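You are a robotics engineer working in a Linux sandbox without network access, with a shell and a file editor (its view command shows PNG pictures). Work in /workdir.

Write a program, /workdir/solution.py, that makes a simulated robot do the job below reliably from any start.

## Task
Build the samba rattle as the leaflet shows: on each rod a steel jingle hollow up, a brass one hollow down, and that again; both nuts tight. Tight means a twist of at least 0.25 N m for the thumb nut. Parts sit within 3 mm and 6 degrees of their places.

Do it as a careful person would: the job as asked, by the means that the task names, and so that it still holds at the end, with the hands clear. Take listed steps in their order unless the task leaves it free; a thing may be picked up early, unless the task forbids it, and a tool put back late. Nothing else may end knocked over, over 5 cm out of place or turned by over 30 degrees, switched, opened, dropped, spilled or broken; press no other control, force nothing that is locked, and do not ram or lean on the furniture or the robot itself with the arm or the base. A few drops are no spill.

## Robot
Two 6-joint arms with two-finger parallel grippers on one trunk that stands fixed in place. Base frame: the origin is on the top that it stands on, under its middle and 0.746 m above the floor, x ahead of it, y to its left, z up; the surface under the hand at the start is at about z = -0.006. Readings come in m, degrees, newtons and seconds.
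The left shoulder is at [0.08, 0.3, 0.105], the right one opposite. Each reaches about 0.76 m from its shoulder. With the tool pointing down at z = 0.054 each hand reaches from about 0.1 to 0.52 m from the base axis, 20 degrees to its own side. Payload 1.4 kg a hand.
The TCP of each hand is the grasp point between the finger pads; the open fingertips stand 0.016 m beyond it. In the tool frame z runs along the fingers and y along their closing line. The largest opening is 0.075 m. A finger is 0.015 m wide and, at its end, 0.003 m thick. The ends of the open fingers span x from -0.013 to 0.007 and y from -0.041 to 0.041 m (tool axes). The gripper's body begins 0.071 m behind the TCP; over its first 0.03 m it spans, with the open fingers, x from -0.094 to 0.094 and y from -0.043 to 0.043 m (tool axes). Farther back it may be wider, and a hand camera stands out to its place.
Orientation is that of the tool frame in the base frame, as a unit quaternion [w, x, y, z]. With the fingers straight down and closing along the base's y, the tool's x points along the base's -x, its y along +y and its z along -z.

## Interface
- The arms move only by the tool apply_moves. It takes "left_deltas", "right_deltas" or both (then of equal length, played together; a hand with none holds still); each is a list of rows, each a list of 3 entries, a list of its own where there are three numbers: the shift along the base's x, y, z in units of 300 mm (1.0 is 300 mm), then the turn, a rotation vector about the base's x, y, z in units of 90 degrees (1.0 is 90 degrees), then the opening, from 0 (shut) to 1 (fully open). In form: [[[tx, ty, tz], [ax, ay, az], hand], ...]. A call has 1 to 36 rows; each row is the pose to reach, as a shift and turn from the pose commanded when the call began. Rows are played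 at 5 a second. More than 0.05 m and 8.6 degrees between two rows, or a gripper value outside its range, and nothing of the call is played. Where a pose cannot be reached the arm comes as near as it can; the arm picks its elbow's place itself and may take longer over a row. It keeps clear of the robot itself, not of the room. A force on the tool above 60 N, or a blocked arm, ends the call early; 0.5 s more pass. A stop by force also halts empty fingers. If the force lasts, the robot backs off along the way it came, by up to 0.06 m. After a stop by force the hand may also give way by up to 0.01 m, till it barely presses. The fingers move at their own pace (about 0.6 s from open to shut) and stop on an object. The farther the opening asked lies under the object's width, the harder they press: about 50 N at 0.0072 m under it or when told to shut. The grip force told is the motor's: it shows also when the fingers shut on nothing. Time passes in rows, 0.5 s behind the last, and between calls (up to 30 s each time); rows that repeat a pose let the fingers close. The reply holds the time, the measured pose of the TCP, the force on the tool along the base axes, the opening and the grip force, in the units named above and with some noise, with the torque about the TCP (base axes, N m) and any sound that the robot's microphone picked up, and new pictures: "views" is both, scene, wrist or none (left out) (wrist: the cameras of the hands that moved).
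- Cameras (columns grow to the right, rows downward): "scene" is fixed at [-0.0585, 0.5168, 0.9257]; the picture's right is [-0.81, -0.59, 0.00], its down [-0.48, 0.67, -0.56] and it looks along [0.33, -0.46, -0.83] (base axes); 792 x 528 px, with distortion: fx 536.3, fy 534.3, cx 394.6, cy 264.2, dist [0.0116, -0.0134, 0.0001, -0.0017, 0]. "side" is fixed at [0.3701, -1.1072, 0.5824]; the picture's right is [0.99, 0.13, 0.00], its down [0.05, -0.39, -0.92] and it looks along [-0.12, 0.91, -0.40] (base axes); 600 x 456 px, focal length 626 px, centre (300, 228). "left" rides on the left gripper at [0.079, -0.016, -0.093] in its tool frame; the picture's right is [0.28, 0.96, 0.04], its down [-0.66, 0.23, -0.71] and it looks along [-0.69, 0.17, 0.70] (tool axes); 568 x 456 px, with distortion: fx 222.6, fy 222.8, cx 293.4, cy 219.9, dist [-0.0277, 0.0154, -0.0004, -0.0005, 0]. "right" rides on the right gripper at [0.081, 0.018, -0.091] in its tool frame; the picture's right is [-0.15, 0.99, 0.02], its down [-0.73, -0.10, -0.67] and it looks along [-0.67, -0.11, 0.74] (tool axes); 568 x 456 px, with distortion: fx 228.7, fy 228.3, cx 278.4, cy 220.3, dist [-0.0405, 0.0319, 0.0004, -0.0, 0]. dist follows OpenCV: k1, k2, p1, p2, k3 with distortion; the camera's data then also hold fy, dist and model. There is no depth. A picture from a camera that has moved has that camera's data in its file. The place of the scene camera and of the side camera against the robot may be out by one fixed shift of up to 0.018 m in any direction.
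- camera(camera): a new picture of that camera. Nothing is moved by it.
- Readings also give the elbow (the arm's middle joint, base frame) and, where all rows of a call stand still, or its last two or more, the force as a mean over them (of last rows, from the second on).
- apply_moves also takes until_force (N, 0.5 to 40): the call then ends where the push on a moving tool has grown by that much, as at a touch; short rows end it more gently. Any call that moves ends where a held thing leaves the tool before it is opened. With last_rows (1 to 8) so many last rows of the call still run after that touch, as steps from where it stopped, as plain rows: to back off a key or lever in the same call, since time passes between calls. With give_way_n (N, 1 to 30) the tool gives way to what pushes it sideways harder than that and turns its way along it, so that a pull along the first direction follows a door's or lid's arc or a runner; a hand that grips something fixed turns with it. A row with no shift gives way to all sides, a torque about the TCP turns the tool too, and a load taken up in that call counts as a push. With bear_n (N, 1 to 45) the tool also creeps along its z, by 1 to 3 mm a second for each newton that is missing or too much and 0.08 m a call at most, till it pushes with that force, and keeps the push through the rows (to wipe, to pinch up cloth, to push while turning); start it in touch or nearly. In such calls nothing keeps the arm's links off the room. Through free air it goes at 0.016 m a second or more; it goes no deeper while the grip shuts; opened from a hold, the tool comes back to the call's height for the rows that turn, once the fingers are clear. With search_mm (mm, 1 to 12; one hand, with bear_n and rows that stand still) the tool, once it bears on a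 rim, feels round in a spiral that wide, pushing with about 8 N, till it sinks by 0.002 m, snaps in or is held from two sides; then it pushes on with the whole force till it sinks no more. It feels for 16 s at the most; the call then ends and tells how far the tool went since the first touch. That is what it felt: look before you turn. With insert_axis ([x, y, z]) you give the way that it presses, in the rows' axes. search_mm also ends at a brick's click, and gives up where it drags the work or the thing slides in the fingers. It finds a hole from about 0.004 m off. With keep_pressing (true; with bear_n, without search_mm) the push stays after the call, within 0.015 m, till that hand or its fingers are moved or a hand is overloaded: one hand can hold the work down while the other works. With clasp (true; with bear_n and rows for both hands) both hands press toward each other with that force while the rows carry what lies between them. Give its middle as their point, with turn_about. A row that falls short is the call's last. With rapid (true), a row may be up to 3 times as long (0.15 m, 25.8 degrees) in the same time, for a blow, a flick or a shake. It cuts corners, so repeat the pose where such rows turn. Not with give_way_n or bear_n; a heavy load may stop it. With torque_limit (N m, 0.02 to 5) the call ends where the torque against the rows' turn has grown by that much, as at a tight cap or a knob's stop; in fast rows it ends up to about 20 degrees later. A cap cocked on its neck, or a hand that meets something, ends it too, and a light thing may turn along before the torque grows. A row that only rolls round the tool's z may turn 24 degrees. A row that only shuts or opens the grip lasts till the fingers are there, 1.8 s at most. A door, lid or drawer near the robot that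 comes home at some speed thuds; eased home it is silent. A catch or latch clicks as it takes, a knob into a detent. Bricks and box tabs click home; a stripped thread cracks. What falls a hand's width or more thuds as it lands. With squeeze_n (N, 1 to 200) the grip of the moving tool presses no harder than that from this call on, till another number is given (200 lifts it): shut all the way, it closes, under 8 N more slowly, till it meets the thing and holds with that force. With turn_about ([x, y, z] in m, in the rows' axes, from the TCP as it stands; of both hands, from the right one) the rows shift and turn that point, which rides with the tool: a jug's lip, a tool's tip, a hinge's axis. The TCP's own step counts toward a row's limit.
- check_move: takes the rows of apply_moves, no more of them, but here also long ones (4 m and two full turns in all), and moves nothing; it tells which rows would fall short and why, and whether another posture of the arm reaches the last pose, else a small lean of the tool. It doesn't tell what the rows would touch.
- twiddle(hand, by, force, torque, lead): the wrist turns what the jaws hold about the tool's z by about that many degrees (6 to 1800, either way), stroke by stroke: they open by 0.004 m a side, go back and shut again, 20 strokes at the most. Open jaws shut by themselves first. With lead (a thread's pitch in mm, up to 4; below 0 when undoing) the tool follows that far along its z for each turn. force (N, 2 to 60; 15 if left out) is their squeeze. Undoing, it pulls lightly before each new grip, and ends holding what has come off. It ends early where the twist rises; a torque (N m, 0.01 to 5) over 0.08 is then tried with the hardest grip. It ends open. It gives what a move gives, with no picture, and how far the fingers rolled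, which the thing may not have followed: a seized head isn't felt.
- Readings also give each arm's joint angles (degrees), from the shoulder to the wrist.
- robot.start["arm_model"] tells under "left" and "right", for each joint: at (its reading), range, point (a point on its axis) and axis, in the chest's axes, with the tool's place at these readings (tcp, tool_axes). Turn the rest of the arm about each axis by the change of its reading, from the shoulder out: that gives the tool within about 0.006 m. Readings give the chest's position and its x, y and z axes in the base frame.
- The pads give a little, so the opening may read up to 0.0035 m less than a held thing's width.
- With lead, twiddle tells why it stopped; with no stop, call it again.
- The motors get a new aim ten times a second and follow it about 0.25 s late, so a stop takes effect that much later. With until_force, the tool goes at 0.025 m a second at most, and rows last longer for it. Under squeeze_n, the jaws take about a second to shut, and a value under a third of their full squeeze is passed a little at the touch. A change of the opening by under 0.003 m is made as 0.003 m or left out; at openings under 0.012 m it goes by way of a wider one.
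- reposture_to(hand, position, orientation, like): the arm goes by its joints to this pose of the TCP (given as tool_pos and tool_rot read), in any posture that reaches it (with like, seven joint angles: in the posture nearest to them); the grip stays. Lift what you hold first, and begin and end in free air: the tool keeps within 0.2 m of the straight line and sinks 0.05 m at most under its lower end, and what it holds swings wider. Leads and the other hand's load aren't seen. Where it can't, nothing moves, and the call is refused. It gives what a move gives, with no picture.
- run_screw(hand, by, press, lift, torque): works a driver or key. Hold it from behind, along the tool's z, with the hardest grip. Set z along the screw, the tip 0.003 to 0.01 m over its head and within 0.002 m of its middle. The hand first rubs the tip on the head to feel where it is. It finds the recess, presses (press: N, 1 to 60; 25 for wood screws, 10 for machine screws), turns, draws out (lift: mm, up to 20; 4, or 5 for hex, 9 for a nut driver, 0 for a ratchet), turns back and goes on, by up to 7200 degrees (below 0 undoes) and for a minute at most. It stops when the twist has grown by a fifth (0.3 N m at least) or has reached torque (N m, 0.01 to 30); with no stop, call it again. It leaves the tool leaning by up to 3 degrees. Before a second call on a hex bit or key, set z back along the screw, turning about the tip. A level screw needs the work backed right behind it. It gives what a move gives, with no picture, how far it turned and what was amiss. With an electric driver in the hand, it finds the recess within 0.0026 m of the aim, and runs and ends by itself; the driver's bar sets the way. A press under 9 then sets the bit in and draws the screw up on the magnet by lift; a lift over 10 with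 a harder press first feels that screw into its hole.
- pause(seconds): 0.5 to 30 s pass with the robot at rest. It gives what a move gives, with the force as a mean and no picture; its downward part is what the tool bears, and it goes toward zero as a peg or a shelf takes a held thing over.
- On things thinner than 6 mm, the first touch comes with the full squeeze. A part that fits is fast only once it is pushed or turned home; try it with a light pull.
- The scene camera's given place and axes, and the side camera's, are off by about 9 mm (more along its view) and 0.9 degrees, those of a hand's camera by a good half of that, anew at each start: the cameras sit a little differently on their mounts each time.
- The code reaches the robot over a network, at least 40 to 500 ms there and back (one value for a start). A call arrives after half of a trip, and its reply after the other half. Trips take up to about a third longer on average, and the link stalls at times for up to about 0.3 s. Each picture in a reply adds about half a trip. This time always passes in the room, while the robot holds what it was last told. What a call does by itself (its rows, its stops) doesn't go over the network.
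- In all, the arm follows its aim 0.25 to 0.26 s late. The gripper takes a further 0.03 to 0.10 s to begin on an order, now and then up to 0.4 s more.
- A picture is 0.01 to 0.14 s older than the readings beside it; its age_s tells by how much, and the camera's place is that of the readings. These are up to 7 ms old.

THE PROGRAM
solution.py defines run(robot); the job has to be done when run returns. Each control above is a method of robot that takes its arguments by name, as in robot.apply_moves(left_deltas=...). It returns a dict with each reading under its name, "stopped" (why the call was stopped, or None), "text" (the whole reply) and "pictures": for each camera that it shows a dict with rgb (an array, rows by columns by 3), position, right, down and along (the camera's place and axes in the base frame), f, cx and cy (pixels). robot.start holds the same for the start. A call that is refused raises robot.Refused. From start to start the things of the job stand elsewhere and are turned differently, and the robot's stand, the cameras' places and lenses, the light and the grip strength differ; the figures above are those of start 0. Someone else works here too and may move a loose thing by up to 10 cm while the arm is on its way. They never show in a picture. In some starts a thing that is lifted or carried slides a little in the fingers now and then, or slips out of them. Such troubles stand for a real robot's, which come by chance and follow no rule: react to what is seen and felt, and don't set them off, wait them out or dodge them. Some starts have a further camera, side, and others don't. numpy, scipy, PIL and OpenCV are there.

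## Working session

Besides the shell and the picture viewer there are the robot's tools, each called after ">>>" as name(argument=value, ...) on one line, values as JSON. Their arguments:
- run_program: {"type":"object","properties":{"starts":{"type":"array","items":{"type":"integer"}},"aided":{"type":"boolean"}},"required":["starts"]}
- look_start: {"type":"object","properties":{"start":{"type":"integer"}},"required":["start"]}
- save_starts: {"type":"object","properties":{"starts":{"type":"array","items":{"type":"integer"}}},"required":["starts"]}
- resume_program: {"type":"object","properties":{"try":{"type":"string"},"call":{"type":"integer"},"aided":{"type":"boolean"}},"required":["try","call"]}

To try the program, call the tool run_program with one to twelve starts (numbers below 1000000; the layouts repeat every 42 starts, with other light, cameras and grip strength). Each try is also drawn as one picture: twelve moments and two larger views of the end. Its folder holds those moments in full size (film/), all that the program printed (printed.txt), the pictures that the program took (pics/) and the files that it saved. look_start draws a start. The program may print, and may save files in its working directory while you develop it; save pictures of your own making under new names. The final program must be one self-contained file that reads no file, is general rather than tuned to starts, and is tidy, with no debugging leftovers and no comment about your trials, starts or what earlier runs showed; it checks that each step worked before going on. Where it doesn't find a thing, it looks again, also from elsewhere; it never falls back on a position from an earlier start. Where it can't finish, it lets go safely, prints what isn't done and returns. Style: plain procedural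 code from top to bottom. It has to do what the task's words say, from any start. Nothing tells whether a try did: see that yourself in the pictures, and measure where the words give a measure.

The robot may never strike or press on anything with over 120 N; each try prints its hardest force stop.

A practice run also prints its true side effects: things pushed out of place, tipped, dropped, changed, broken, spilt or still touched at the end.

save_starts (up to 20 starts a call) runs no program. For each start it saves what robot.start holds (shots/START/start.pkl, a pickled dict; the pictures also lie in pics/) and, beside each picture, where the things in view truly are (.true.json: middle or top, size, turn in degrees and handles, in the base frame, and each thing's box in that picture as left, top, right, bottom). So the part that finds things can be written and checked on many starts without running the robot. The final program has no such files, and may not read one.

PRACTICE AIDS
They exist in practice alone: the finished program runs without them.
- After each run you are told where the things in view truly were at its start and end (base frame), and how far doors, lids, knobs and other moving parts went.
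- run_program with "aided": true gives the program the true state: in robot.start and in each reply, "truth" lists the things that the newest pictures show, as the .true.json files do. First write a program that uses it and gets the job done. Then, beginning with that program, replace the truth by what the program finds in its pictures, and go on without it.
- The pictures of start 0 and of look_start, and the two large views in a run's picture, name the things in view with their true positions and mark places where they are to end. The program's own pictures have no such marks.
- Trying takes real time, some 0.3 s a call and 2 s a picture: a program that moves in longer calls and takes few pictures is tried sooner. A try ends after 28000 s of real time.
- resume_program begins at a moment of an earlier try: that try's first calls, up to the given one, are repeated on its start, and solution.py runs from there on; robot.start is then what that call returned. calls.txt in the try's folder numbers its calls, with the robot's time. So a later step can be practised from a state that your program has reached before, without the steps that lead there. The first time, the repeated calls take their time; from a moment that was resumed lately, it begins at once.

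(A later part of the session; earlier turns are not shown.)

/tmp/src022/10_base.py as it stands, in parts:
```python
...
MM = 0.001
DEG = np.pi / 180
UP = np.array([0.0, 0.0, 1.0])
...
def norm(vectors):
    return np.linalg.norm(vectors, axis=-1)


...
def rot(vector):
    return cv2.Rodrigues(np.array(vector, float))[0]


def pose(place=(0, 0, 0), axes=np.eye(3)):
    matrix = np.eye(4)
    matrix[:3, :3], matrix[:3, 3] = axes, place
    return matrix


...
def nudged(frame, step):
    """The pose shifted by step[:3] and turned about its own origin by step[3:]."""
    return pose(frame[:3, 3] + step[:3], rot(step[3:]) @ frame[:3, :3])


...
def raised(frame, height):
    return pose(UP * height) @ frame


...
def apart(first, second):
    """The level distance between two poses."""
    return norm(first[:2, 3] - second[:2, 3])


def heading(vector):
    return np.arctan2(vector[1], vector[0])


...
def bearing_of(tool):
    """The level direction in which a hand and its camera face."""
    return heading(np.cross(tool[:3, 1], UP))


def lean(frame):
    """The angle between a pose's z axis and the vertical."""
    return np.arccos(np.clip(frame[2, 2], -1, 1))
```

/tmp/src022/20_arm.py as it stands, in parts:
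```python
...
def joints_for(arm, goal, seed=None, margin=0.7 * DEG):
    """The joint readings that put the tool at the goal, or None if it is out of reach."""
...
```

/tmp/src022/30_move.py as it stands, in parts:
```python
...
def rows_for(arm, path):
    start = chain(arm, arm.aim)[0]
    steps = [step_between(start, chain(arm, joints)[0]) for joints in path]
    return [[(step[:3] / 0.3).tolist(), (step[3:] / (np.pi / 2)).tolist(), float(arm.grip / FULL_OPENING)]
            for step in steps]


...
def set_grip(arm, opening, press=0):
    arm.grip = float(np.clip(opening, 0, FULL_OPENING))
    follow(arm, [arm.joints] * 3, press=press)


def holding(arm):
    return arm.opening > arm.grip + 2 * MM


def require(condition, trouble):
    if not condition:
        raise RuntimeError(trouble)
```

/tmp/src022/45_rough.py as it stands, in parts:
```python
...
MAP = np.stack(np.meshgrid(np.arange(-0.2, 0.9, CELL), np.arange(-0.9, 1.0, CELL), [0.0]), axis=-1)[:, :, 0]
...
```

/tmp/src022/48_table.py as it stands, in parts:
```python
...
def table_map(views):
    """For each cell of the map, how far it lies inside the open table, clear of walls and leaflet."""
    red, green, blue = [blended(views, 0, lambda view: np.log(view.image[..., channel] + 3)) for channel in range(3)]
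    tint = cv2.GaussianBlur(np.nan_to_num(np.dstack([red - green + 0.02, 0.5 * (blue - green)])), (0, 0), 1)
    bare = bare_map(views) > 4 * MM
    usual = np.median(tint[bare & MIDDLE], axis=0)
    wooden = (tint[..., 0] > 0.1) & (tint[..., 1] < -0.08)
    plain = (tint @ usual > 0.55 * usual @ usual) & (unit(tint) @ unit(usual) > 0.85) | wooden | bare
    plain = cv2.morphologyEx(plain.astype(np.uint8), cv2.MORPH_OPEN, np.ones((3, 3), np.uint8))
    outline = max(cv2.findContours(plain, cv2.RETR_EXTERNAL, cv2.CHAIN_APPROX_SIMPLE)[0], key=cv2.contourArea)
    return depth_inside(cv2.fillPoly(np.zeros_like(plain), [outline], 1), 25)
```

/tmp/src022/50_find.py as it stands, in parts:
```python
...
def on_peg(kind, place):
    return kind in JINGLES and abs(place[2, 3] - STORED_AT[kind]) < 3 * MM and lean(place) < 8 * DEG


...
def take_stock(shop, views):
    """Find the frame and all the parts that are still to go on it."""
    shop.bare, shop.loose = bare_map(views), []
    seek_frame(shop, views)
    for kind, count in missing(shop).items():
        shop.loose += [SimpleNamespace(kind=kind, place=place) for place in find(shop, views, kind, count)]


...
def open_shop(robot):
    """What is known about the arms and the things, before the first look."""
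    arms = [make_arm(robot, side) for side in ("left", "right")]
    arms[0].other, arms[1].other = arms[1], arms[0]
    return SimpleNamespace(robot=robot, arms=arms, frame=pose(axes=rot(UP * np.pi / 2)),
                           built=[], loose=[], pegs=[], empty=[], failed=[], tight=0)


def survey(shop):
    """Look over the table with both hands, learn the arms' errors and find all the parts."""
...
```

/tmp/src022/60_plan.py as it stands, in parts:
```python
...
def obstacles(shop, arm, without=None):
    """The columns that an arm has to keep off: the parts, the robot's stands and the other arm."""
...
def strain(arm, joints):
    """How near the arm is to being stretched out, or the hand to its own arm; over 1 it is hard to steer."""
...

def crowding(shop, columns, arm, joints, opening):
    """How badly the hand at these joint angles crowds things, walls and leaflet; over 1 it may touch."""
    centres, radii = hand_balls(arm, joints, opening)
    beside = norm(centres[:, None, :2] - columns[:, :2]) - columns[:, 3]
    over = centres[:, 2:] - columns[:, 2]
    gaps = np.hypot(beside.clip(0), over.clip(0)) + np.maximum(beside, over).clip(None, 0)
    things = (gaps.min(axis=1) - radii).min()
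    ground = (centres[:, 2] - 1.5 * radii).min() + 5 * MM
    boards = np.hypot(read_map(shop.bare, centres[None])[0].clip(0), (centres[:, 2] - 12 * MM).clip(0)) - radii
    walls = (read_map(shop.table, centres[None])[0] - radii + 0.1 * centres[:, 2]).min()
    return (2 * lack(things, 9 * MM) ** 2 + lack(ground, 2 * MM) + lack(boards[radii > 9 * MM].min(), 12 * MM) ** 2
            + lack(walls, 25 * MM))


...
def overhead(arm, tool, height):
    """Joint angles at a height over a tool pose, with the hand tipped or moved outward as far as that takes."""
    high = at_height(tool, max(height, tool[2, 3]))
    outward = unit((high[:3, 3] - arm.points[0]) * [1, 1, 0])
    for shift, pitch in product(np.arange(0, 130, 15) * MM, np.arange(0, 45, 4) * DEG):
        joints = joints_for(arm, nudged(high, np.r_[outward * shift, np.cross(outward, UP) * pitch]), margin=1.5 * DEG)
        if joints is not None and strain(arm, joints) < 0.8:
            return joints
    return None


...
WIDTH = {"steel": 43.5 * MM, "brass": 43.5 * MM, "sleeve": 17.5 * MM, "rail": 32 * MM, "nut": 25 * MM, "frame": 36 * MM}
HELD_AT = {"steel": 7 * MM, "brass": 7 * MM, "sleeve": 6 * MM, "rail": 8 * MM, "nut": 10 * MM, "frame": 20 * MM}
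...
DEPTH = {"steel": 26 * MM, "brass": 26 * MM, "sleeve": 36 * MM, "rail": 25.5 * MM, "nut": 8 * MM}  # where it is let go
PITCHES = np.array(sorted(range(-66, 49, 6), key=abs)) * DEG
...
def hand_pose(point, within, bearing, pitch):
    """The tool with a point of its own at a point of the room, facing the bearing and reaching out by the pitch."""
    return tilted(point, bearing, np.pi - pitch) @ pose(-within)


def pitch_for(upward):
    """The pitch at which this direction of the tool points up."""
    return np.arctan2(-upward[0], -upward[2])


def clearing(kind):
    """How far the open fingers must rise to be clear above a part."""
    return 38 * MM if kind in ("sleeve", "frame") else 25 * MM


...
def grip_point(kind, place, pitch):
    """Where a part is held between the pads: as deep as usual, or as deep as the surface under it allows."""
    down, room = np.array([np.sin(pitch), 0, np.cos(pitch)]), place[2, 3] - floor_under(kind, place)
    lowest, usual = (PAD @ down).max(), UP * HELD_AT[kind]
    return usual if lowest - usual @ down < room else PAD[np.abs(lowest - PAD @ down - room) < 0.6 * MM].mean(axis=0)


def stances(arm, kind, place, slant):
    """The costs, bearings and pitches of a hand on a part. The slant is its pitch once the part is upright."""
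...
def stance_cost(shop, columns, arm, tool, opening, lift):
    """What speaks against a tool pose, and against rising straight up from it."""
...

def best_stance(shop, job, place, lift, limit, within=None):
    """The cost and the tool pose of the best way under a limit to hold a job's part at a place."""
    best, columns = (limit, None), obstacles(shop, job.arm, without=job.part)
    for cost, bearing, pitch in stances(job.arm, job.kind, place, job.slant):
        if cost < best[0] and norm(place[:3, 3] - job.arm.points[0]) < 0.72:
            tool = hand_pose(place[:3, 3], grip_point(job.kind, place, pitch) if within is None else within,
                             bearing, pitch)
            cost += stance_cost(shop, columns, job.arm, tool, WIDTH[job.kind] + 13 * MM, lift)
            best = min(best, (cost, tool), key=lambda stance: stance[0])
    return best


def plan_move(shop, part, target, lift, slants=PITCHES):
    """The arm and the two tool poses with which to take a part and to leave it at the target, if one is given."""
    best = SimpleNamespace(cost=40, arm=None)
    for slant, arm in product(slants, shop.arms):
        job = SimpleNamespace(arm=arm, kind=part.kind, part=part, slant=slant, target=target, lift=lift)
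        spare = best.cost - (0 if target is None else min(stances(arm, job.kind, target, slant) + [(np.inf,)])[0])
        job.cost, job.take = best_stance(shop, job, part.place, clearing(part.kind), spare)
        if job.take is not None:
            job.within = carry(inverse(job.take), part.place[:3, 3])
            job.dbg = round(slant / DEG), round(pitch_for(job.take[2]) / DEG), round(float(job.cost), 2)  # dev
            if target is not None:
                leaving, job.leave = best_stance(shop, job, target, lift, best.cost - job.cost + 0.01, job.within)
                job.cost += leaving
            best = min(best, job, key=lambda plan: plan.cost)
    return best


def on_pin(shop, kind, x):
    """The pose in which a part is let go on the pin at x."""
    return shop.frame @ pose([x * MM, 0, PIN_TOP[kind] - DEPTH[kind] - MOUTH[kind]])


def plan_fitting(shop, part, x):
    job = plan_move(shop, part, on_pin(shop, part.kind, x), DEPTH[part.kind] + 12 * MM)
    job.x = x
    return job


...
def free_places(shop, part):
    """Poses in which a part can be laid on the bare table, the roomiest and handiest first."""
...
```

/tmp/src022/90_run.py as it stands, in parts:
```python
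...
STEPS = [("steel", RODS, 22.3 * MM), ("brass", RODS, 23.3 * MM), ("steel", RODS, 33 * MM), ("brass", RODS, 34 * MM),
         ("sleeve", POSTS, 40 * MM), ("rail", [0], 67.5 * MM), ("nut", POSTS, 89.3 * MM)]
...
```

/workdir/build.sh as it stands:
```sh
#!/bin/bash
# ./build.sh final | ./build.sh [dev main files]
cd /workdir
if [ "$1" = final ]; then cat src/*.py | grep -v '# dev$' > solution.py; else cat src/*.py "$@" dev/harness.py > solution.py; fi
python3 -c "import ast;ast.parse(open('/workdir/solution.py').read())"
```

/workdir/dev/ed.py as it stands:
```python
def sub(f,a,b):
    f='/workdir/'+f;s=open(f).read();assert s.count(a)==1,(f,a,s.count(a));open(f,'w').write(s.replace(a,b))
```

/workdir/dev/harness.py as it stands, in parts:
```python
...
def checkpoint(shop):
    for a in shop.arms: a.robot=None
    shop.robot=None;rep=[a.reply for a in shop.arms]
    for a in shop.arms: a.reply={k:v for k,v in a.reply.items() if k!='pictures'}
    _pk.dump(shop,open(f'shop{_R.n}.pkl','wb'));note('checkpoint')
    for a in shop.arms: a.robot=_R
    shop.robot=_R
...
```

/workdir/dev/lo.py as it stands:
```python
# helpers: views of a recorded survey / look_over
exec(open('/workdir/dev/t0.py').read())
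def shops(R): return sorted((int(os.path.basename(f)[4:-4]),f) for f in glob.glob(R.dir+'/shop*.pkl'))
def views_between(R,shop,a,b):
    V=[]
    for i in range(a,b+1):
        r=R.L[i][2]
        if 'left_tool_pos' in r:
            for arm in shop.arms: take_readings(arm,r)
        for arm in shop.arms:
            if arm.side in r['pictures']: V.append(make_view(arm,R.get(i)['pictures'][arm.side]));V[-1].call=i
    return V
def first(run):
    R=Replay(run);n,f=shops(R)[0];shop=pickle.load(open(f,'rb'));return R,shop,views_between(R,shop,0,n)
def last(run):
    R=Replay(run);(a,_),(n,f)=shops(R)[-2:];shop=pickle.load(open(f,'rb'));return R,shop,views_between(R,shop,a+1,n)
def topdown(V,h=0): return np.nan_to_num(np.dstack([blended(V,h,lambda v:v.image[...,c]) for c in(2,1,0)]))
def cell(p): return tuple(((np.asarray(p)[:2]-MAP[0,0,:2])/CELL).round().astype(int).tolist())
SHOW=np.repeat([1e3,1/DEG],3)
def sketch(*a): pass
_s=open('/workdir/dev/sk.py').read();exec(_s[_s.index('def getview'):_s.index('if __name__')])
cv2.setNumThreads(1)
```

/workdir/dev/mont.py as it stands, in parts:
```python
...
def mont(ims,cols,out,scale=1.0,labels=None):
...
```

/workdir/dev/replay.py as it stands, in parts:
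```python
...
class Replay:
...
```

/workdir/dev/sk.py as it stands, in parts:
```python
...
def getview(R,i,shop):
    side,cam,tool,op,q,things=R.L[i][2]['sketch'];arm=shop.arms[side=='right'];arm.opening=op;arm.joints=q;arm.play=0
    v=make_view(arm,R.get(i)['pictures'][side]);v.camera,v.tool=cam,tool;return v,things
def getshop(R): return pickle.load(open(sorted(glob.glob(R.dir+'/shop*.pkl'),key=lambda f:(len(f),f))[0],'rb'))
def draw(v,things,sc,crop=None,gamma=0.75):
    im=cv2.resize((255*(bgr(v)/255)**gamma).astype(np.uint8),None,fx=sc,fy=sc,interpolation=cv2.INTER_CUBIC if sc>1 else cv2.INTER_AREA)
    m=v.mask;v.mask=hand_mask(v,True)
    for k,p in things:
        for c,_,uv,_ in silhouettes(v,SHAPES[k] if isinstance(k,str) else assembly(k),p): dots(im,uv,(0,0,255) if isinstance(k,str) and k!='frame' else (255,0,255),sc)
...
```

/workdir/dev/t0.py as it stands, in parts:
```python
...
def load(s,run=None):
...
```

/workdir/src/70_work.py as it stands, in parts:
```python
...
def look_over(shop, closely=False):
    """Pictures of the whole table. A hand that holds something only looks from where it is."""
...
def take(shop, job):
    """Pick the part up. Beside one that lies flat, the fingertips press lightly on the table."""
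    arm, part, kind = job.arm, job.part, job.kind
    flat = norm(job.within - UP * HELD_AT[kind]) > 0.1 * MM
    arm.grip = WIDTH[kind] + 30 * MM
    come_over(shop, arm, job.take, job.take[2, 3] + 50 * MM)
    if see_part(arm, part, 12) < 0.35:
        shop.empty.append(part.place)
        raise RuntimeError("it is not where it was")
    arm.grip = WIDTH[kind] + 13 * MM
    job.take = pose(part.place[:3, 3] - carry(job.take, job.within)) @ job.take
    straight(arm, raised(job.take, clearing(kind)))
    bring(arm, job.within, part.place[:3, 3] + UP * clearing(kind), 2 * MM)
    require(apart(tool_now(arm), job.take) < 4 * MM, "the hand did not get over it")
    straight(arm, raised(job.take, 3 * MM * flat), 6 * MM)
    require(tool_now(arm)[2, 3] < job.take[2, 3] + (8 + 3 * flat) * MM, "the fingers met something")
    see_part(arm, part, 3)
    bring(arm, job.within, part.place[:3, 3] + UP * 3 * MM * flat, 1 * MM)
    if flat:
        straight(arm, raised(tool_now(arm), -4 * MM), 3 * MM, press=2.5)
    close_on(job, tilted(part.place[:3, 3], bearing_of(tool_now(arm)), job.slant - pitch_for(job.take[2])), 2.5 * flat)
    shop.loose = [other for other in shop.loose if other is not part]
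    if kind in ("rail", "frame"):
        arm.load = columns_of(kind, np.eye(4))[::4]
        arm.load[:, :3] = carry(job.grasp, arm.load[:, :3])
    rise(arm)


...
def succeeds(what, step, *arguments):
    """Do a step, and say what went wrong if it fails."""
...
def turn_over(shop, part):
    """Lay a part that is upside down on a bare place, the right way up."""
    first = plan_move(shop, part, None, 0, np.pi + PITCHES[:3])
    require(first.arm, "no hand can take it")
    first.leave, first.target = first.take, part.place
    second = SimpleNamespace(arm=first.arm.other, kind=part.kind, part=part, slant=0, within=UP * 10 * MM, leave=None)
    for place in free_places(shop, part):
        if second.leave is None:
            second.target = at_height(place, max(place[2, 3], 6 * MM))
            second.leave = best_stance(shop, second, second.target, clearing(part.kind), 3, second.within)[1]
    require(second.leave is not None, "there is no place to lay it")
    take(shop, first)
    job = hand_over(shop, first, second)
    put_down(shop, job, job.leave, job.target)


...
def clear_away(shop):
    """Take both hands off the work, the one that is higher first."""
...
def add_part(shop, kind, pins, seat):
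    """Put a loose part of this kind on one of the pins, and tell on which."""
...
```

```bash
cd /workdir && python3 - <<'E'
exec(open('dev/ed.py').read())
sub('src/60_plan.py','''def crowding(''','''def keeps_clear(arm, tool, opening):
    """Whether the robot lets a hand come this near its own arm, and a little nearer. It goes by the present opening."""
    if apart(tool, pose(arm.points[0])) > 0.185:
        return True
    if abs(arm.opening - opening) > 6 * MM and not holding(arm):
        set_grip(arm, opening)
    path = np.linspace(arm.aim, joints_for(arm, tool) + 1.2 * DEG * np.eye(6)[2], 9)[1:]
    return "last pose" not in arm.robot.check_move(**{arm.side + "_deltas": rows_for(arm, path)})["text"]


def crowding(''')
sub('src/60_plan.py','''        joints = joints_for(arm, nudged(high, np.r_[outward * shift, np.cross(outward, UP) * pitch]), margin=1.5 * DEG)
        if joints is not None and strain(arm, joints) < 0.8:
''','''        goal = nudged(high, np.r_[outward * shift, np.cross(outward, UP) * pitch])
        joints = joints_for(arm, goal, margin=1.5 * DEG)
        if joints is not None and strain(arm, joints) < 0.8 and keeps_clear(arm, goal, arm.grip):
''')
sub('src/60_plan.py','''    best, columns = (limit, None), obstacles(shop, job.arm, without=job.part)
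    for cost, bearing, pitch in stances(job.arm, job.kind, place, job.slant):
        if cost < best[0] and norm(place[:3, 3] - job.arm.points[0]) < 0.72:
            tool = hand_pose(place[:3, 3], grip_point(job.kind, place, pitch) if within is None else within,
                             bearing, pitch)
            cost += stance_cost(shop, columns, job.arm, tool, WIDTH[job.kind] + 13 * MM, lift)
            best = min(best, (cost, tool), key=lambda stance: stance[0])
    return best


def plan_move(shop, part, target, lift, slants=PITCHES):
    """The arm and the two tool poses with which to take a part and to leave it at the target, if one is given."""
''','''    arm, opening = job.arm, WIDTH[job.kind] + 13 * MM
    best, columns = (limit, None), obstacles(shop, arm, without=job.part)
    for cost, bearing, pitch in stances(arm, job.kind, place, job.slant):
        if cost < best[0] and norm(place[:3, 3] - arm.points[0]) < 0.72:
            tool = hand_pose(place[:3, 3], grip_point(job.kind, place, pitch) if within is None else within,
                             bearing, pitch)
            cost += stance_cost(shop, columns, arm, tool, opening, lift)
            if cost < best[0] and all(keeps_clear(arm, raised(tool, height), opening) for height in (lift, 0)):
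                best = cost, tool
    return best


def plan_move(shop, part, target, lift, slants=PITCHES, off_middle=0):
    """The arm and the two tool poses with which to take a part and to leave it at the target, if one is given."""
    gripped = part.place @ pose([off_middle, 0, 0])
''')
sub('src/60_plan.py','best_stance(shop, job, part.place, clearing','best_stance(shop, job, gripped, clearing')
sub('src/60_plan.py','''    job = plan_move(shop, part, on_pin(shop, part.kind, x), DEPTH[part.kind] + 12 * MM)
''','''    """The move that puts a part on the pin at x."""
    slants = PITCHES[(PITCHES > -25 * DEG) | (part.kind != "rail")]
    job = plan_move(shop, part, on_pin(shop, part.kind, x), DEPTH[part.kind] + 12 * MM, slants)
''')
sub('src/70_work.py','''    flat = norm(job.within - UP * HELD_AT[kind]) > 0.1 * MM
''','''    pitch = pitch_for(job.take[2])
    flat = norm(grip_point(kind, part.place, pitch) - UP * HELD_AT[kind]) > 0.1 * MM
''')
sub('src/70_work.py','job.slant - pitch_for(job.take[2])), 2.5','job.slant - pitch), 2.5')
sub('src/70_work.py','''    for place in free_places(shop, part):
        if x is None or plan_fitting(shop, SimpleNamespace(kind=part.kind, place=place), x).cost < 8:
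            job = plan_move(shop, part, place, clearing(part.kind), PITCHES[:3] if x is None else PITCHES)
            if job.arm:
''','''    slants = PITCHES[:3] if part.kind == "frame" else PITCHES
    grips = (0, -85 * MM, 85 * MM) if part.kind == "rail" else [0]
    require(any(plan_move(shop, part, None, 0, slants, grip).arm for grip in grips), "no hand can take it")
    for place in free_places(shop, part):
        if x is None or plan_fitting(shop, SimpleNamespace(kind=part.kind, place=place), x).cost < 8:
            job = min((plan_move(shop, part, place, clearing(part.kind), slants, grip) for grip in grips),
                      key=lambda plan: plan.cost)
            if job.arm:
''')
sub('src/48_table.py','''| wooden | bare
''','''| wooden | bare | by_robot
''')
sub('src/48_table.py','''    plain = (tint @ usual''','''    by_robot = np.all(np.abs(MAP - [0.055, 0, 0]) < [0.1, 0.43, 1], axis=-1)
    plain = (tint @ usual''')
E
python3 - <<'E'
import pickle,re
from collections import Counter
D=pickle.load(open('/workdir/runs/024_start1/probe.pkl','rb'))
for t,n in Counter(re.sub(r'(-?[\d.]+,? ?)+','#',d[5])[:420] for d in D).most_common(9): print(n,t)
E
dev/n.sh 023_start29 522 700 "TROUBLE|frame|PLAN" | head -5;  dev/n.sh 023_start29 459 463
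```

```text
624 every row is in reach
140 left hand would fall short: row #(row #: the arm would meet the robot's body; short by #m and #degrees; no clear posture reaches the last pose from here)
133 left hand would fall short: row #(row #: the arm would meet the robot's body; short by #m and #degrees; no clear posture reaches the last pose from here; it does with the tool turned by [#] degrees about the base axes)
3 left hand would fall short: row #(row #: the arm would meet the robot's body; short by #m and #degrees; another posture of the arm reaches the last pose)
522 frame [ 2.35 -0.02 -0.69 -0.18 -0.58 -0.26] 0.6
522 TROUBLE it is not on the frame
522 frame [-0.08  0.04 -0.67 -0.15 -0.49  0.02] 0.66
522 PLAN nut -106 left (-12, -12, 0.08)
538 frame [ 0.88 -0.49 -2.51 -0.28 -0.53  0.1 ] 0.77
459 frame [-0.38  3.94  0.17  0.09 -0.02 -0.07] 0.96
459 on pin [-0.03 -0.05  0.01  0.09  0.13  0.01] 0.95
459 checkpoint
459 PLAN nut 106 left (6, 6, 0.09)
460 TRAVEL [2.26 3.02 3.09 2.81]
463 part [-2.27  1.25 -0.09  0.    0.   -0.16] 0.27
463 TROUBLE it is not where it was
```

```bash
cd /workdir && grep -n "TROUBLE the frame" runs/023_start29/notes.txt; cat > dev/pics.py <<'E'
exec(open('/workdir/dev/lo.py').read())
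R=Replay(sys.argv[1]);ims=[];names=[];shop=getshop(R)
for c in map(int,sys.argv[2:]):
    while not R.L[c][2]['pictures']: c+=1
    if 'sketch' in R.L[c][2]: v,th=getview(R,c,shop);ims.append(draw(v,th,1))
    else: ims.append(list(R.get(c)['pictures'].values())[0]['rgb'][...,::-1].copy())
    names.append(str(c))
mont(ims,3,'/tmp/a.png',1,names)
E
python3 dev/pics.py 023_start29 463 $(grep "TROUBLE the frame" runs/023_start29/notes.txt | tail -1 | cut -d' ' -f1) 526
cat > dev/m_flip.py <<'E'


def in_turn(shop,kind):
    return sorted((p for p in shop.loose if p.kind==kind),key=lambda p:(on_peg(kind,p.place),-round(lean(p.place)),apart(p.place,pose([0.25,0,0]))))
def run(robot):
    shop=open_shop(robot);survey(shop);checkpoint(shop)
    for kind in('steel','brass','nut'):
        part=in_turn(shop,kind)[0];part.place=part.place@pose(axes=rot([np.pi,0,0]))
        print('flip',kind,succeeds(kind,turn_over,shop,part));clear_away(shop)
        take_stock(shop,look_over(shop));checkpoint(shop)
        part=in_turn(shop,kind)[0];print((part.place[:3,3]/MM).round(),round(lean(part.place)/DEG))
        print(succeeds(kind,add_part,shop,kind,[106 if kind=='nut' else 0],{'steel':22.3,'brass':23.3,'nut':89.3}[kind]*MM))
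    clear_away(shop)
E
./build.sh dev/m_flip.py
```

```text
105:206 TROUBLE the frame is not where it was
389:564 TROUBLE the frame is not where it was
```

View /tmp/a.png

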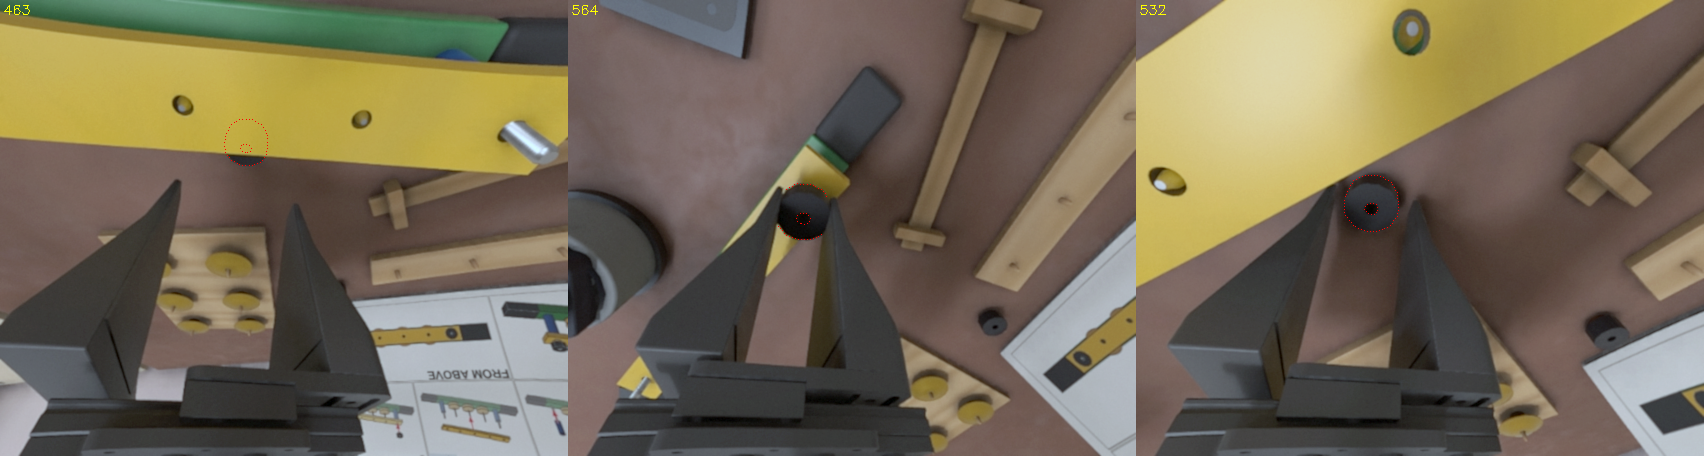

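```bash
cd /workdir && python3 - <<'E'
exec(open('dev/ed.py').read())
sub('src/60_plan.py','''def best_stance(''','''def blindness(shop, columns, arm, tool):
    """What speaks against the view from a tool pose: things before the fingertips, or the frame behind them."""
    sight = np.linspace(tool[:3, 3], (raised(tool, 50 * MM) @ arm.mount)[:3, 3], 12)[1:, None] - columns[:, :3]
    hidden = np.any((norm(sight[..., :2]) < columns[:, 3]) & (sight[..., 2] < 10 * MM) & (columns[:, 3] > 7 * MM))
    over_an_end = 30 * MM < apart(shop.frame, tool) < 120 * MM and tool[2, 3] > 40 * MM
    facing_it = np.cos(heading(shop.frame[:3, 3] - tool[:3, 3]) - bearing_of(tool))
    return 1.5 * hidden + over_an_end * max(0, facing_it) ** 4


def best_stance(''')
sub('src/60_plan.py','cost += stance_cost(shop, columns, arm, tool, opening, lift)\n','cost += stance_cost(shop, columns, arm, tool, opening, lift) + blindness(shop, columns, arm, tool)\n')
sub('dev/m_flip.py','''    for kind in('steel','brass','nut'):''','''    if min(apart(p.place,pose(shop.arms[0].points[0])) for p in shop.loose if p.kind in('nut','rail'))<0.135:
        for kind,pins,seat in STEPS[4:]:
            pins=list(pins)
            while pins: pins.remove(add_part(shop,kind,pins,seat))
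        return clear_away(shop)
    for kind in('steel','brass','nut'):''')
E
./build.sh dev/m_flip.py; echo 'def keeps_clear(*a): return True' >> dev/lo.py
```

```text
(no output)
```

>>> run_program(starts=[2,11,16,19,23,26])

```text
start 2: the program ran to its end; ended at 1309 s after 853 calls; force stops 0; side effects: none; picture: runs/025_start2/film.png
truly, at the start (base frame, m): rattle frame middle [0.333, 0.086, 0.044], turned -83.0 degrees; steel jingle middle [0.219, 0.421, 0.022], turned 88.0 degrees; steel jingle middle [0.294, 0.442, 0.022], turned 106.0 degrees; steel jingle middle [0.369, 0.463, 0.022], turned 109.0 degrees; steel jingle middle [0.241, 0.344, 0.022], turned -83.0 degrees; steel jingle middle [0.317, 0.364, 0.022], turned -86.0 degrees; steel jingle middle [0.391, 0.386, 0.022], turned -73.0 degrees; brass jingle middle [0.18, -0.227, 0.02], turned 100.0 degrees; brass jingle middle [0.255, -0.208, 0.02], turned -83.0 degrees; brass jingle middle [0.331, -0.189, 0.02], turned -79.0 degrees; brass jingle middle [0.199, -0.305, 0.02], turned 99.0 degrees; brass jingle middle [0.275, -0.286, 0.02], turned 91.0 degrees; brass jingle middle [0.35, -0.266, 0.02], turned 122.0 degrees; top rail middle [0.275, 0.081, 0.019], turned 89.0 degrees; spacer sleeve middle [0.453, 0.218, 0.022], turned 139.0 degrees; spacer sleeve middle [0.447, -0.115, 0.022], turned 114.0 degrees
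truly, at the end (base frame, m): rattle frame middle [0.333, 0.086, 0.044], turned -83.0 degrees; steel jingle middle [0.219, 0.421, 0.022], turned 88.0 degrees; steel jingle middle [0.294, 0.442, 0.022], turned 106.0 degrees; steel jingle middle [0.369, 0.463, 0.022], turned 109.0 degrees; steel jingle middle [0.333, 0.086, 0.02], turned -11.0 degrees; steel jingle middle [0.317, 0.364, 0.022], turned -86.0 degrees; steel jingle middle [0.391, 0.386, 0.022], turned -73.0 degrees; brass jingle middle [0.18, -0.227, 0.02], turned 100.0 degrees; brass jingle middle [0.255, -0.208, 0.02], turned -83.0 degrees; brass jingle middle [0.333, 0.086, 0.025], turned 1.0 degrees; brass jingle middle [0.199, -0.305, 0.02], turned 99.0 degrees; brass jingle middle [0.275, -0.286, 0.02], turned 91.0 degrees; brass jingle middle [0.35, -0.267, 0.02], turned 122.0 degrees; top rail middle [0.275, 0.081, 0.019], turned 89.0 degrees; spacer sleeve middle [0.453, 0.218, 0.022], turned 139.0 degrees; spacer sleeve middle [0.447, -0.115, 0.022], turned 114.0 degrees
flip steel True
[192.   3.  -0.] 180
steel: the hands cannot meet
steel: it is not where it was
steel: the hands cannot meet
True
flip brass True
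[122.  16.   4.] 179
brass: the hands cannot meet
brass: the hands cannot meet
True
nut: the fingers closed on nothing
flip nut True
[169.  97.  10.] 0
True
cpu 137

start 11: the program ran to its end; ended at 1198 s after 726 calls; force stops 0; side effects: none; picture: runs/025_start11/film.png
truly, at the start (base frame, m): rattle frame middle [0.334, 0.045, 0.037], turned 103.0 degrees; steel jingle middle [0.277, 0.423, 0.015], turned 105.0 degrees; steel jingle middle [0.353, 0.439, 0.015], turned 110.0 degrees; steel jingle middle [0.43, 0.453, 0.015], turned -98.0 degrees; steel jingle middle [0.292, 0.345, 0.015], turned 109.0 degrees; steel jingle middle [0.37, 0.359, 0.015], turned 98.0 degrees; steel jingle middle [0.445, 0.375, 0.015], turned 89.0 degrees; brass jingle middle [0.288, -0.23, 0.013], turned -89.0 degrees; brass jingle middle [0.367, -0.23, 0.013], turned 100.0 degrees; brass jingle middle [0.444, -0.23, 0.013], turned -70.0 degrees; brass jingle middle [0.289, -0.31, 0.013], turned -91.0 degrees; brass jingle middle [0.368, -0.31, 0.013], turned -69.0 degrees; brass jingle middle [0.444, -0.31, 0.013], turned -88.0 degrees; top rail middle [0.194, -0.005, 0.011], turned 95.0 degrees; spacer sleeve middle [0.061, 0.158, 0.015], turned 136.0 degrees; spacer sleeve middle [0.436, 0.143, 0.023], turned 173.0 degrees
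truly, at the end (base frame, m): rattle frame middle [0.334, 0.045, 0.037], turned 103.0 degrees; steel jingle middle [0.277, 0.423, 0.015], turned 105.0 degrees; steel jingle middle [0.353, 0.439, 0.015], turned 110.0 degrees; steel jingle middle [0.43, 0.453, 0.015], turned -98.0 degrees; steel jingle middle [0.334, 0.045, 0.013], turned 62.0 degrees; steel jingle middle [0.37, 0.359, 0.015], turned 98.0 degrees; steel jingle middle [0.446, 0.375, 0.015], turned 89.0 degrees; brass jingle middle [0.334, 0.045, 0.018], turned 46.0 degrees; brass jingle middle [0.367, -0.23, 0.013], turned 100.0 degrees; brass jingle middle [0.444, -0.23, 0.013], turned -70.0 degrees; brass jingle middle [0.289, -0.31, 0.013], turned -91.0 degrees; brass jingle middle [0.368, -0.31, 0.013], turned -69.0 degrees; brass jingle middle [0.444, -0.31, 0.013], turned -88.0 degrees; top rail middle [0.194, -0.005, 0.011], turned 95.0 degrees; spacer sleeve middle [0.061, 0.158, 0.015], turned 136.0 degrees; spacer sleeve middle [0.436, 0.143, 0.023], turned 173.0 degrees
flip steel True
[270. -14.   1.] 179
True
flip brass True
[271. -21.   6.] 179
brass: the hands cannot meet
brass: the hands cannot meet
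True
flip nut True
[270. -17.   6.] 180
nut: the hands cannot meet
True
cpu 115

start 16: the program ran to its end; ended at 964 s after 617 calls; force stops 0; side effects: none; picture: runs/025_start16/film.png
truly, at the start (base frame, m): rattle frame middle [0.311, 0.001, 0.036], turned -101.0 degrees; steel jingle middle [0.364, 0.313, 0.014], turned 83.0 degrees; steel jingle middle [0.438, 0.34, 0.014], turned 94.0 degrees; steel jingle middle [0.512, 0.366, 0.014], turned -87.0 degrees; steel jingle middle [0.392, 0.238, 0.014], turned -69.0 degrees; steel jingle middle [0.466, 0.265, 0.014], turned 115.0 degrees; steel jingle middle [0.539, 0.291, 0.014], turned 99.0 degrees; brass jingle middle [0.267, -0.234, 0.012], turned 102.0 degrees; brass jingle middle [0.343, -0.243, 0.012], turned 76.0 degrees; brass jingle middle [0.421, -0.254, 0.012], turned -103.0 degrees; brass jingle middle [0.257, -0.312, 0.012], turned -108.0 degrees; brass jingle middle [0.334, -0.323, 0.012], turned -91.0 degrees; brass jingle middle [0.411, -0.333, 0.012], turned -112.0 degrees; top rail middle [0.248, 0.014, 0.01], turned 78.0 degrees; spacer sleeve middle [0.386, 0.105, 0.014], turned 180.0 degrees; spacer sleeve middle [0.162, -0.095, 0.014], turned 2.0 degrees
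truly, at the end (base frame, m): rattle frame middle [0.311, 0.002, 0.036], turned -101.0 degrees; steel jingle middle [0.364, 0.313, 0.014], turned 83.0 degrees; steel jingle middle [0.438, 0.34, 0.014], turned 94.0 degrees; steel jingle middle [0.513, 0.366, 0.014], turned -87.0 degrees; steel jingle middle [0.31, 0.002, 0.012], turned -123.0 degrees; steel jingle middle [0.466, 0.265, 0.014], turned 115.0 degrees; steel jingle middle [0.539, 0.291, 0.014], turned 99.0 degrees; brass jingle middle [0.311, 0.002, 0.017], turned 55.0 degrees; brass jingle middle [0.343, -0.244, 0.012], turned 77.0 degrees; brass jingle middle [0.421, -0.255, 0.012], turned -103.0 degrees; brass jingle middle [0.257, -0.313, 0.012], turned -108.0 degrees; brass jingle middle [0.334, -0.324, 0.012], turned -91.0 degrees; brass jingle middle [0.411, -0.334, 0.012], turned -111.0 degrees; top rail middle [0.248, 0.014, 0.01], turned 78.0 degrees; spacer sleeve middle [0.386, 0.105, 0.014], turned 180.0 degrees; spacer sleeve middle [0.162, -0.095, 0.014], turned 2.0 degrees
steel: the hands cannot meet
flip steel False
[389. 239.  25.] 1
True
flip brass True
[161.   2.   4.] 180
brass: the hands cannot meet
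brass: the fingers met something
brass: it is not on the frame
True
nut: the hands cannot meet
flip nut False
[152. 172.  11.] 0
True
cpu 92

start 19: the program ran to its end; ended at 964 s after 709 calls; force stops 0; side effects: none; picture: runs/025_start19/film.png
truly, at the start (base frame, m): rattle frame middle [0.354, 0.224, 0.038], turned -93.0 degrees; steel jingle middle [0.262, 0.567, 0.016], turned -104.0 degrees; steel jingle middle [0.34, 0.573, 0.016], turned 90.0 degrees; steel jingle middle [0.418, 0.577, 0.016], turned -97.0 degrees; steel jingle middle [0.267, 0.488, 0.016], turned 91.0 degrees; steel jingle middle [0.345, 0.493, 0.016], turned -84.0 degrees; steel jingle middle [0.422, 0.497, 0.016], turned -65.0 degrees; brass jingle middle [0.184, -0.073, 0.014], turned 77.0 degrees; brass jingle middle [0.261, -0.09, 0.014], turned 65.0 degrees; brass jingle middle [0.337, -0.107, 0.014], turned 71.0 degrees; brass jingle middle [0.167, -0.152, 0.014], turned 68.0 degrees; brass jingle middle [0.243, -0.169, 0.014], turned -103.0 degrees; brass jingle middle [0.32, -0.186, 0.014], turned 71.0 degrees; top rail middle [0.23, 0.196, 0.012], turned 86.0 degrees; spacer sleeve middle [0.305, 0.192, 0.016], turned 9.0 degrees; spacer sleeve middle [0.24, 0.027, 0.016], turned 61.0 degrees
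truly, at the end (base frame, m): rattle frame middle [0.344, 0.21, 0.038], turned -92.0 degrees; steel jingle middle [0.262, 0.567, 0.016], turned -104.0 degrees; steel jingle middle [0.34, 0.573, 0.016], turned 90.0 degrees; steel jingle middle [0.418, 0.577, 0.016], turned -97.0 degrees; steel jingle middle [0.267, 0.488, 0.016], turned 91.0 degrees; steel jingle middle [0.345, 0.493, 0.016], turned -84.0 degrees; steel jingle middle [0.422, 0.497, 0.016], turned -65.0 degrees; brass jingle middle [0.184, -0.073, 0.014], turned 77.0 degrees; brass jingle middle [0.261, -0.09, 0.014], turned 65.0 degrees; brass jingle middle [0.337, -0.107, 0.014], turned 71.0 degrees; brass jingle middle [0.167, -0.152, 0.014], turned 68.0 degrees; brass jingle middle [0.243, -0.169, 0.014], turned -103.0 degrees; brass jingle middle [0.32, -0.186, 0.014], turned 71.0 degrees; top rail middle [0.343, 0.209, 0.061], turned 88.0 degrees; spacer sleeve middle [0.348, 0.315, 0.034], turned 36.0 degrees; spacer sleeve middle [0.339, 0.104, 0.034], turned 83.0 degrees
nut: the frame has moved
nut: it is not where it was
nut: it is not on the frame
nut: it is not where it was
nut: it is not on the frame
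nut: it is not where it was
nut: it is not on the frame
cpu 164

start 23: the program ran to its end; ended at 443 s after 321 calls; force stops 0; side effects: none; picture: runs/025_start23/film.png
truly, at the start (base frame, m): rattle frame middle [0.373, 0.142, 0.038], turned -103.0 degrees; steel jingle middle [0.228, 0.538, 0.016], turned -106.0 degrees; steel jingle middle [0.305, 0.527, 0.016], turned 75.0 degrees; steel jingle middle [0.383, 0.519, 0.016], turned 76.0 degrees; steel jingle middle [0.217, 0.458, 0.016], turned -99.0 degrees; steel jingle middle [0.296, 0.449, 0.016], turned -85.0 degrees; steel jingle middle [0.373, 0.439, 0.016], turned -110.0 degrees; brass jingle middle [0.236, -0.072, 0.014], turned 28.0 degrees; brass jingle middle [0.293, -0.126, 0.014], turned -128.0 degrees; brass jingle middle [0.348, -0.18, 0.014], turned 26.0 degrees; brass jingle middle [0.181, -0.13, 0.014], turned -140.0 degrees; brass jingle middle [0.238, -0.183, 0.014], turned -139.0 degrees; brass jingle middle [0.294, -0.238, 0.014], turned -113.0 degrees; top rail middle [0.283, 0.086, 0.013], turned 80.0 degrees; spacer sleeve middle [0.434, -0.043, 0.016], turned 34.0 degrees; spacer sleeve middle [0.231, 0.271, 0.016], turned 27.0 degrees
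truly, at the end (base frame, m): rattle frame middle [0.372, 0.142, 0.038], turned -103.0 degrees; steel jingle middle [0.228, 0.538, 0.016], turned -106.0 degrees; steel jingle middle [0.305, 0.527, 0.016], turned 75.0 degrees; steel jingle middle [0.383, 0.519, 0.016], turned 76.0 degrees; steel jingle middle [0.217, 0.458, 0.016], turned -99.0 degrees; steel jingle middle [0.296, 0.449, 0.016], turned -85.0 degrees; steel jingle middle [0.373, 0.439, 0.016], turned -110.0 degrees; brass jingle middle [0.236, -0.072, 0.014], turned 28.0 degrees; brass jingle middle [0.293, -0.126, 0.014], turned -128.0 degrees; brass jingle middle [0.348, -0.18, 0.014], turned 26.0 degrees; brass jingle middle [0.181, -0.13, 0.014], turned -140.0 degrees; brass jingle middle [0.238, -0.183, 0.014], turned -139.0 degrees; brass jingle middle [0.294, -0.238, 0.014], turned -113.0 degrees; top rail middle [0.372, 0.142, 0.062], turned 77.0 degrees; spacer sleeve middle [0.348, 0.038, 0.034], turned 50.0 degrees; spacer sleeve middle [0.396, 0.246, 0.034], turned 23.0 degrees
sleeve: the hand did not get there
sleeve: it is not on the frame
cpu 75

start 26: the program ran to its end; ended at 474 s after 400 calls; force stops 0; side effects: none; picture: runs/025_start26/film.png
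truly, at the start (base frame, m): rattle frame middle [0.256, 0.319, 0.038], turned -74.0 degrees; steel jingle middle [0.073, 0.733, 0.016], turned 46.0 degrees; steel jingle middle [0.14, 0.693, 0.016], turned -93.0 degrees; steel jingle middle [0.207, 0.654, 0.016], turned 53.0 degrees; steel jingle middle [0.032, 0.664, 0.016], turned 44.0 degrees; steel jingle middle [0.1, 0.625, 0.016], turned -106.0 degrees; steel jingle middle [0.167, 0.585, 0.016], turned -120.0 degrees; brass jingle middle [0.19, -0.028, 0.015], turned -78.0 degrees; brass jingle middle [0.255, 0.016, 0.015], turned 130.0 degrees; brass jingle middle [0.32, 0.06, 0.015], turned 110.0 degrees; brass jingle middle [0.236, -0.094, 0.015], turned 144.0 degrees; brass jingle middle [0.3, -0.05, 0.015], turned -59.0 degrees; brass jingle middle [0.365, -0.007, 0.015], turned 114.0 degrees; top rail middle [0.16, 0.326, 0.013], turned 100.0 degrees; spacer sleeve middle [0.343, 0.277, 0.024], turned 160.0 degrees; spacer sleeve middle [0.295, 0.402, 0.024], turned -69.0 degrees
truly, at the end (base frame, m): rattle frame middle [0.256, 0.321, 0.038], turned -74.0 degrees; steel jingle middle [0.073, 0.733, 0.016], turned 46.0 degrees; steel jingle middle [0.14, 0.693, 0.016], turned -93.0 degrees; steel jingle middle [0.207, 0.654, 0.016], turned 53.0 degrees; steel jingle middle [0.032, 0.664, 0.016], turned 44.0 degrees; steel jingle middle [0.1, 0.625, 0.016], turned -106.0 degrees; steel jingle middle [0.167, 0.585, 0.016], turned -120.0 degrees; brass jingle middle [0.19, -0.028, 0.015], turned -78.0 degrees; brass jingle middle [0.255, 0.016, 0.015], turned 130.0 degrees; brass jingle middle [0.32, 0.06, 0.015], turned 110.0 degrees; brass jingle middle [0.236, -0.094, 0.015], turned 144.0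 degrees; brass jingle middle [0.3, -0.05, 0.015], turned -59.0 degrees; brass jingle middle [0.365, -0.007, 0.015], turned 114.0 degrees; top rail middle [0.256, 0.321, 0.062], turned -73.0 degrees; spacer sleeve middle [0.286, 0.219, 0.034], turned 144.0 degrees; spacer sleeve middle [0.226, 0.422, 0.034], turned -50.0 degrees
cpu 54
```

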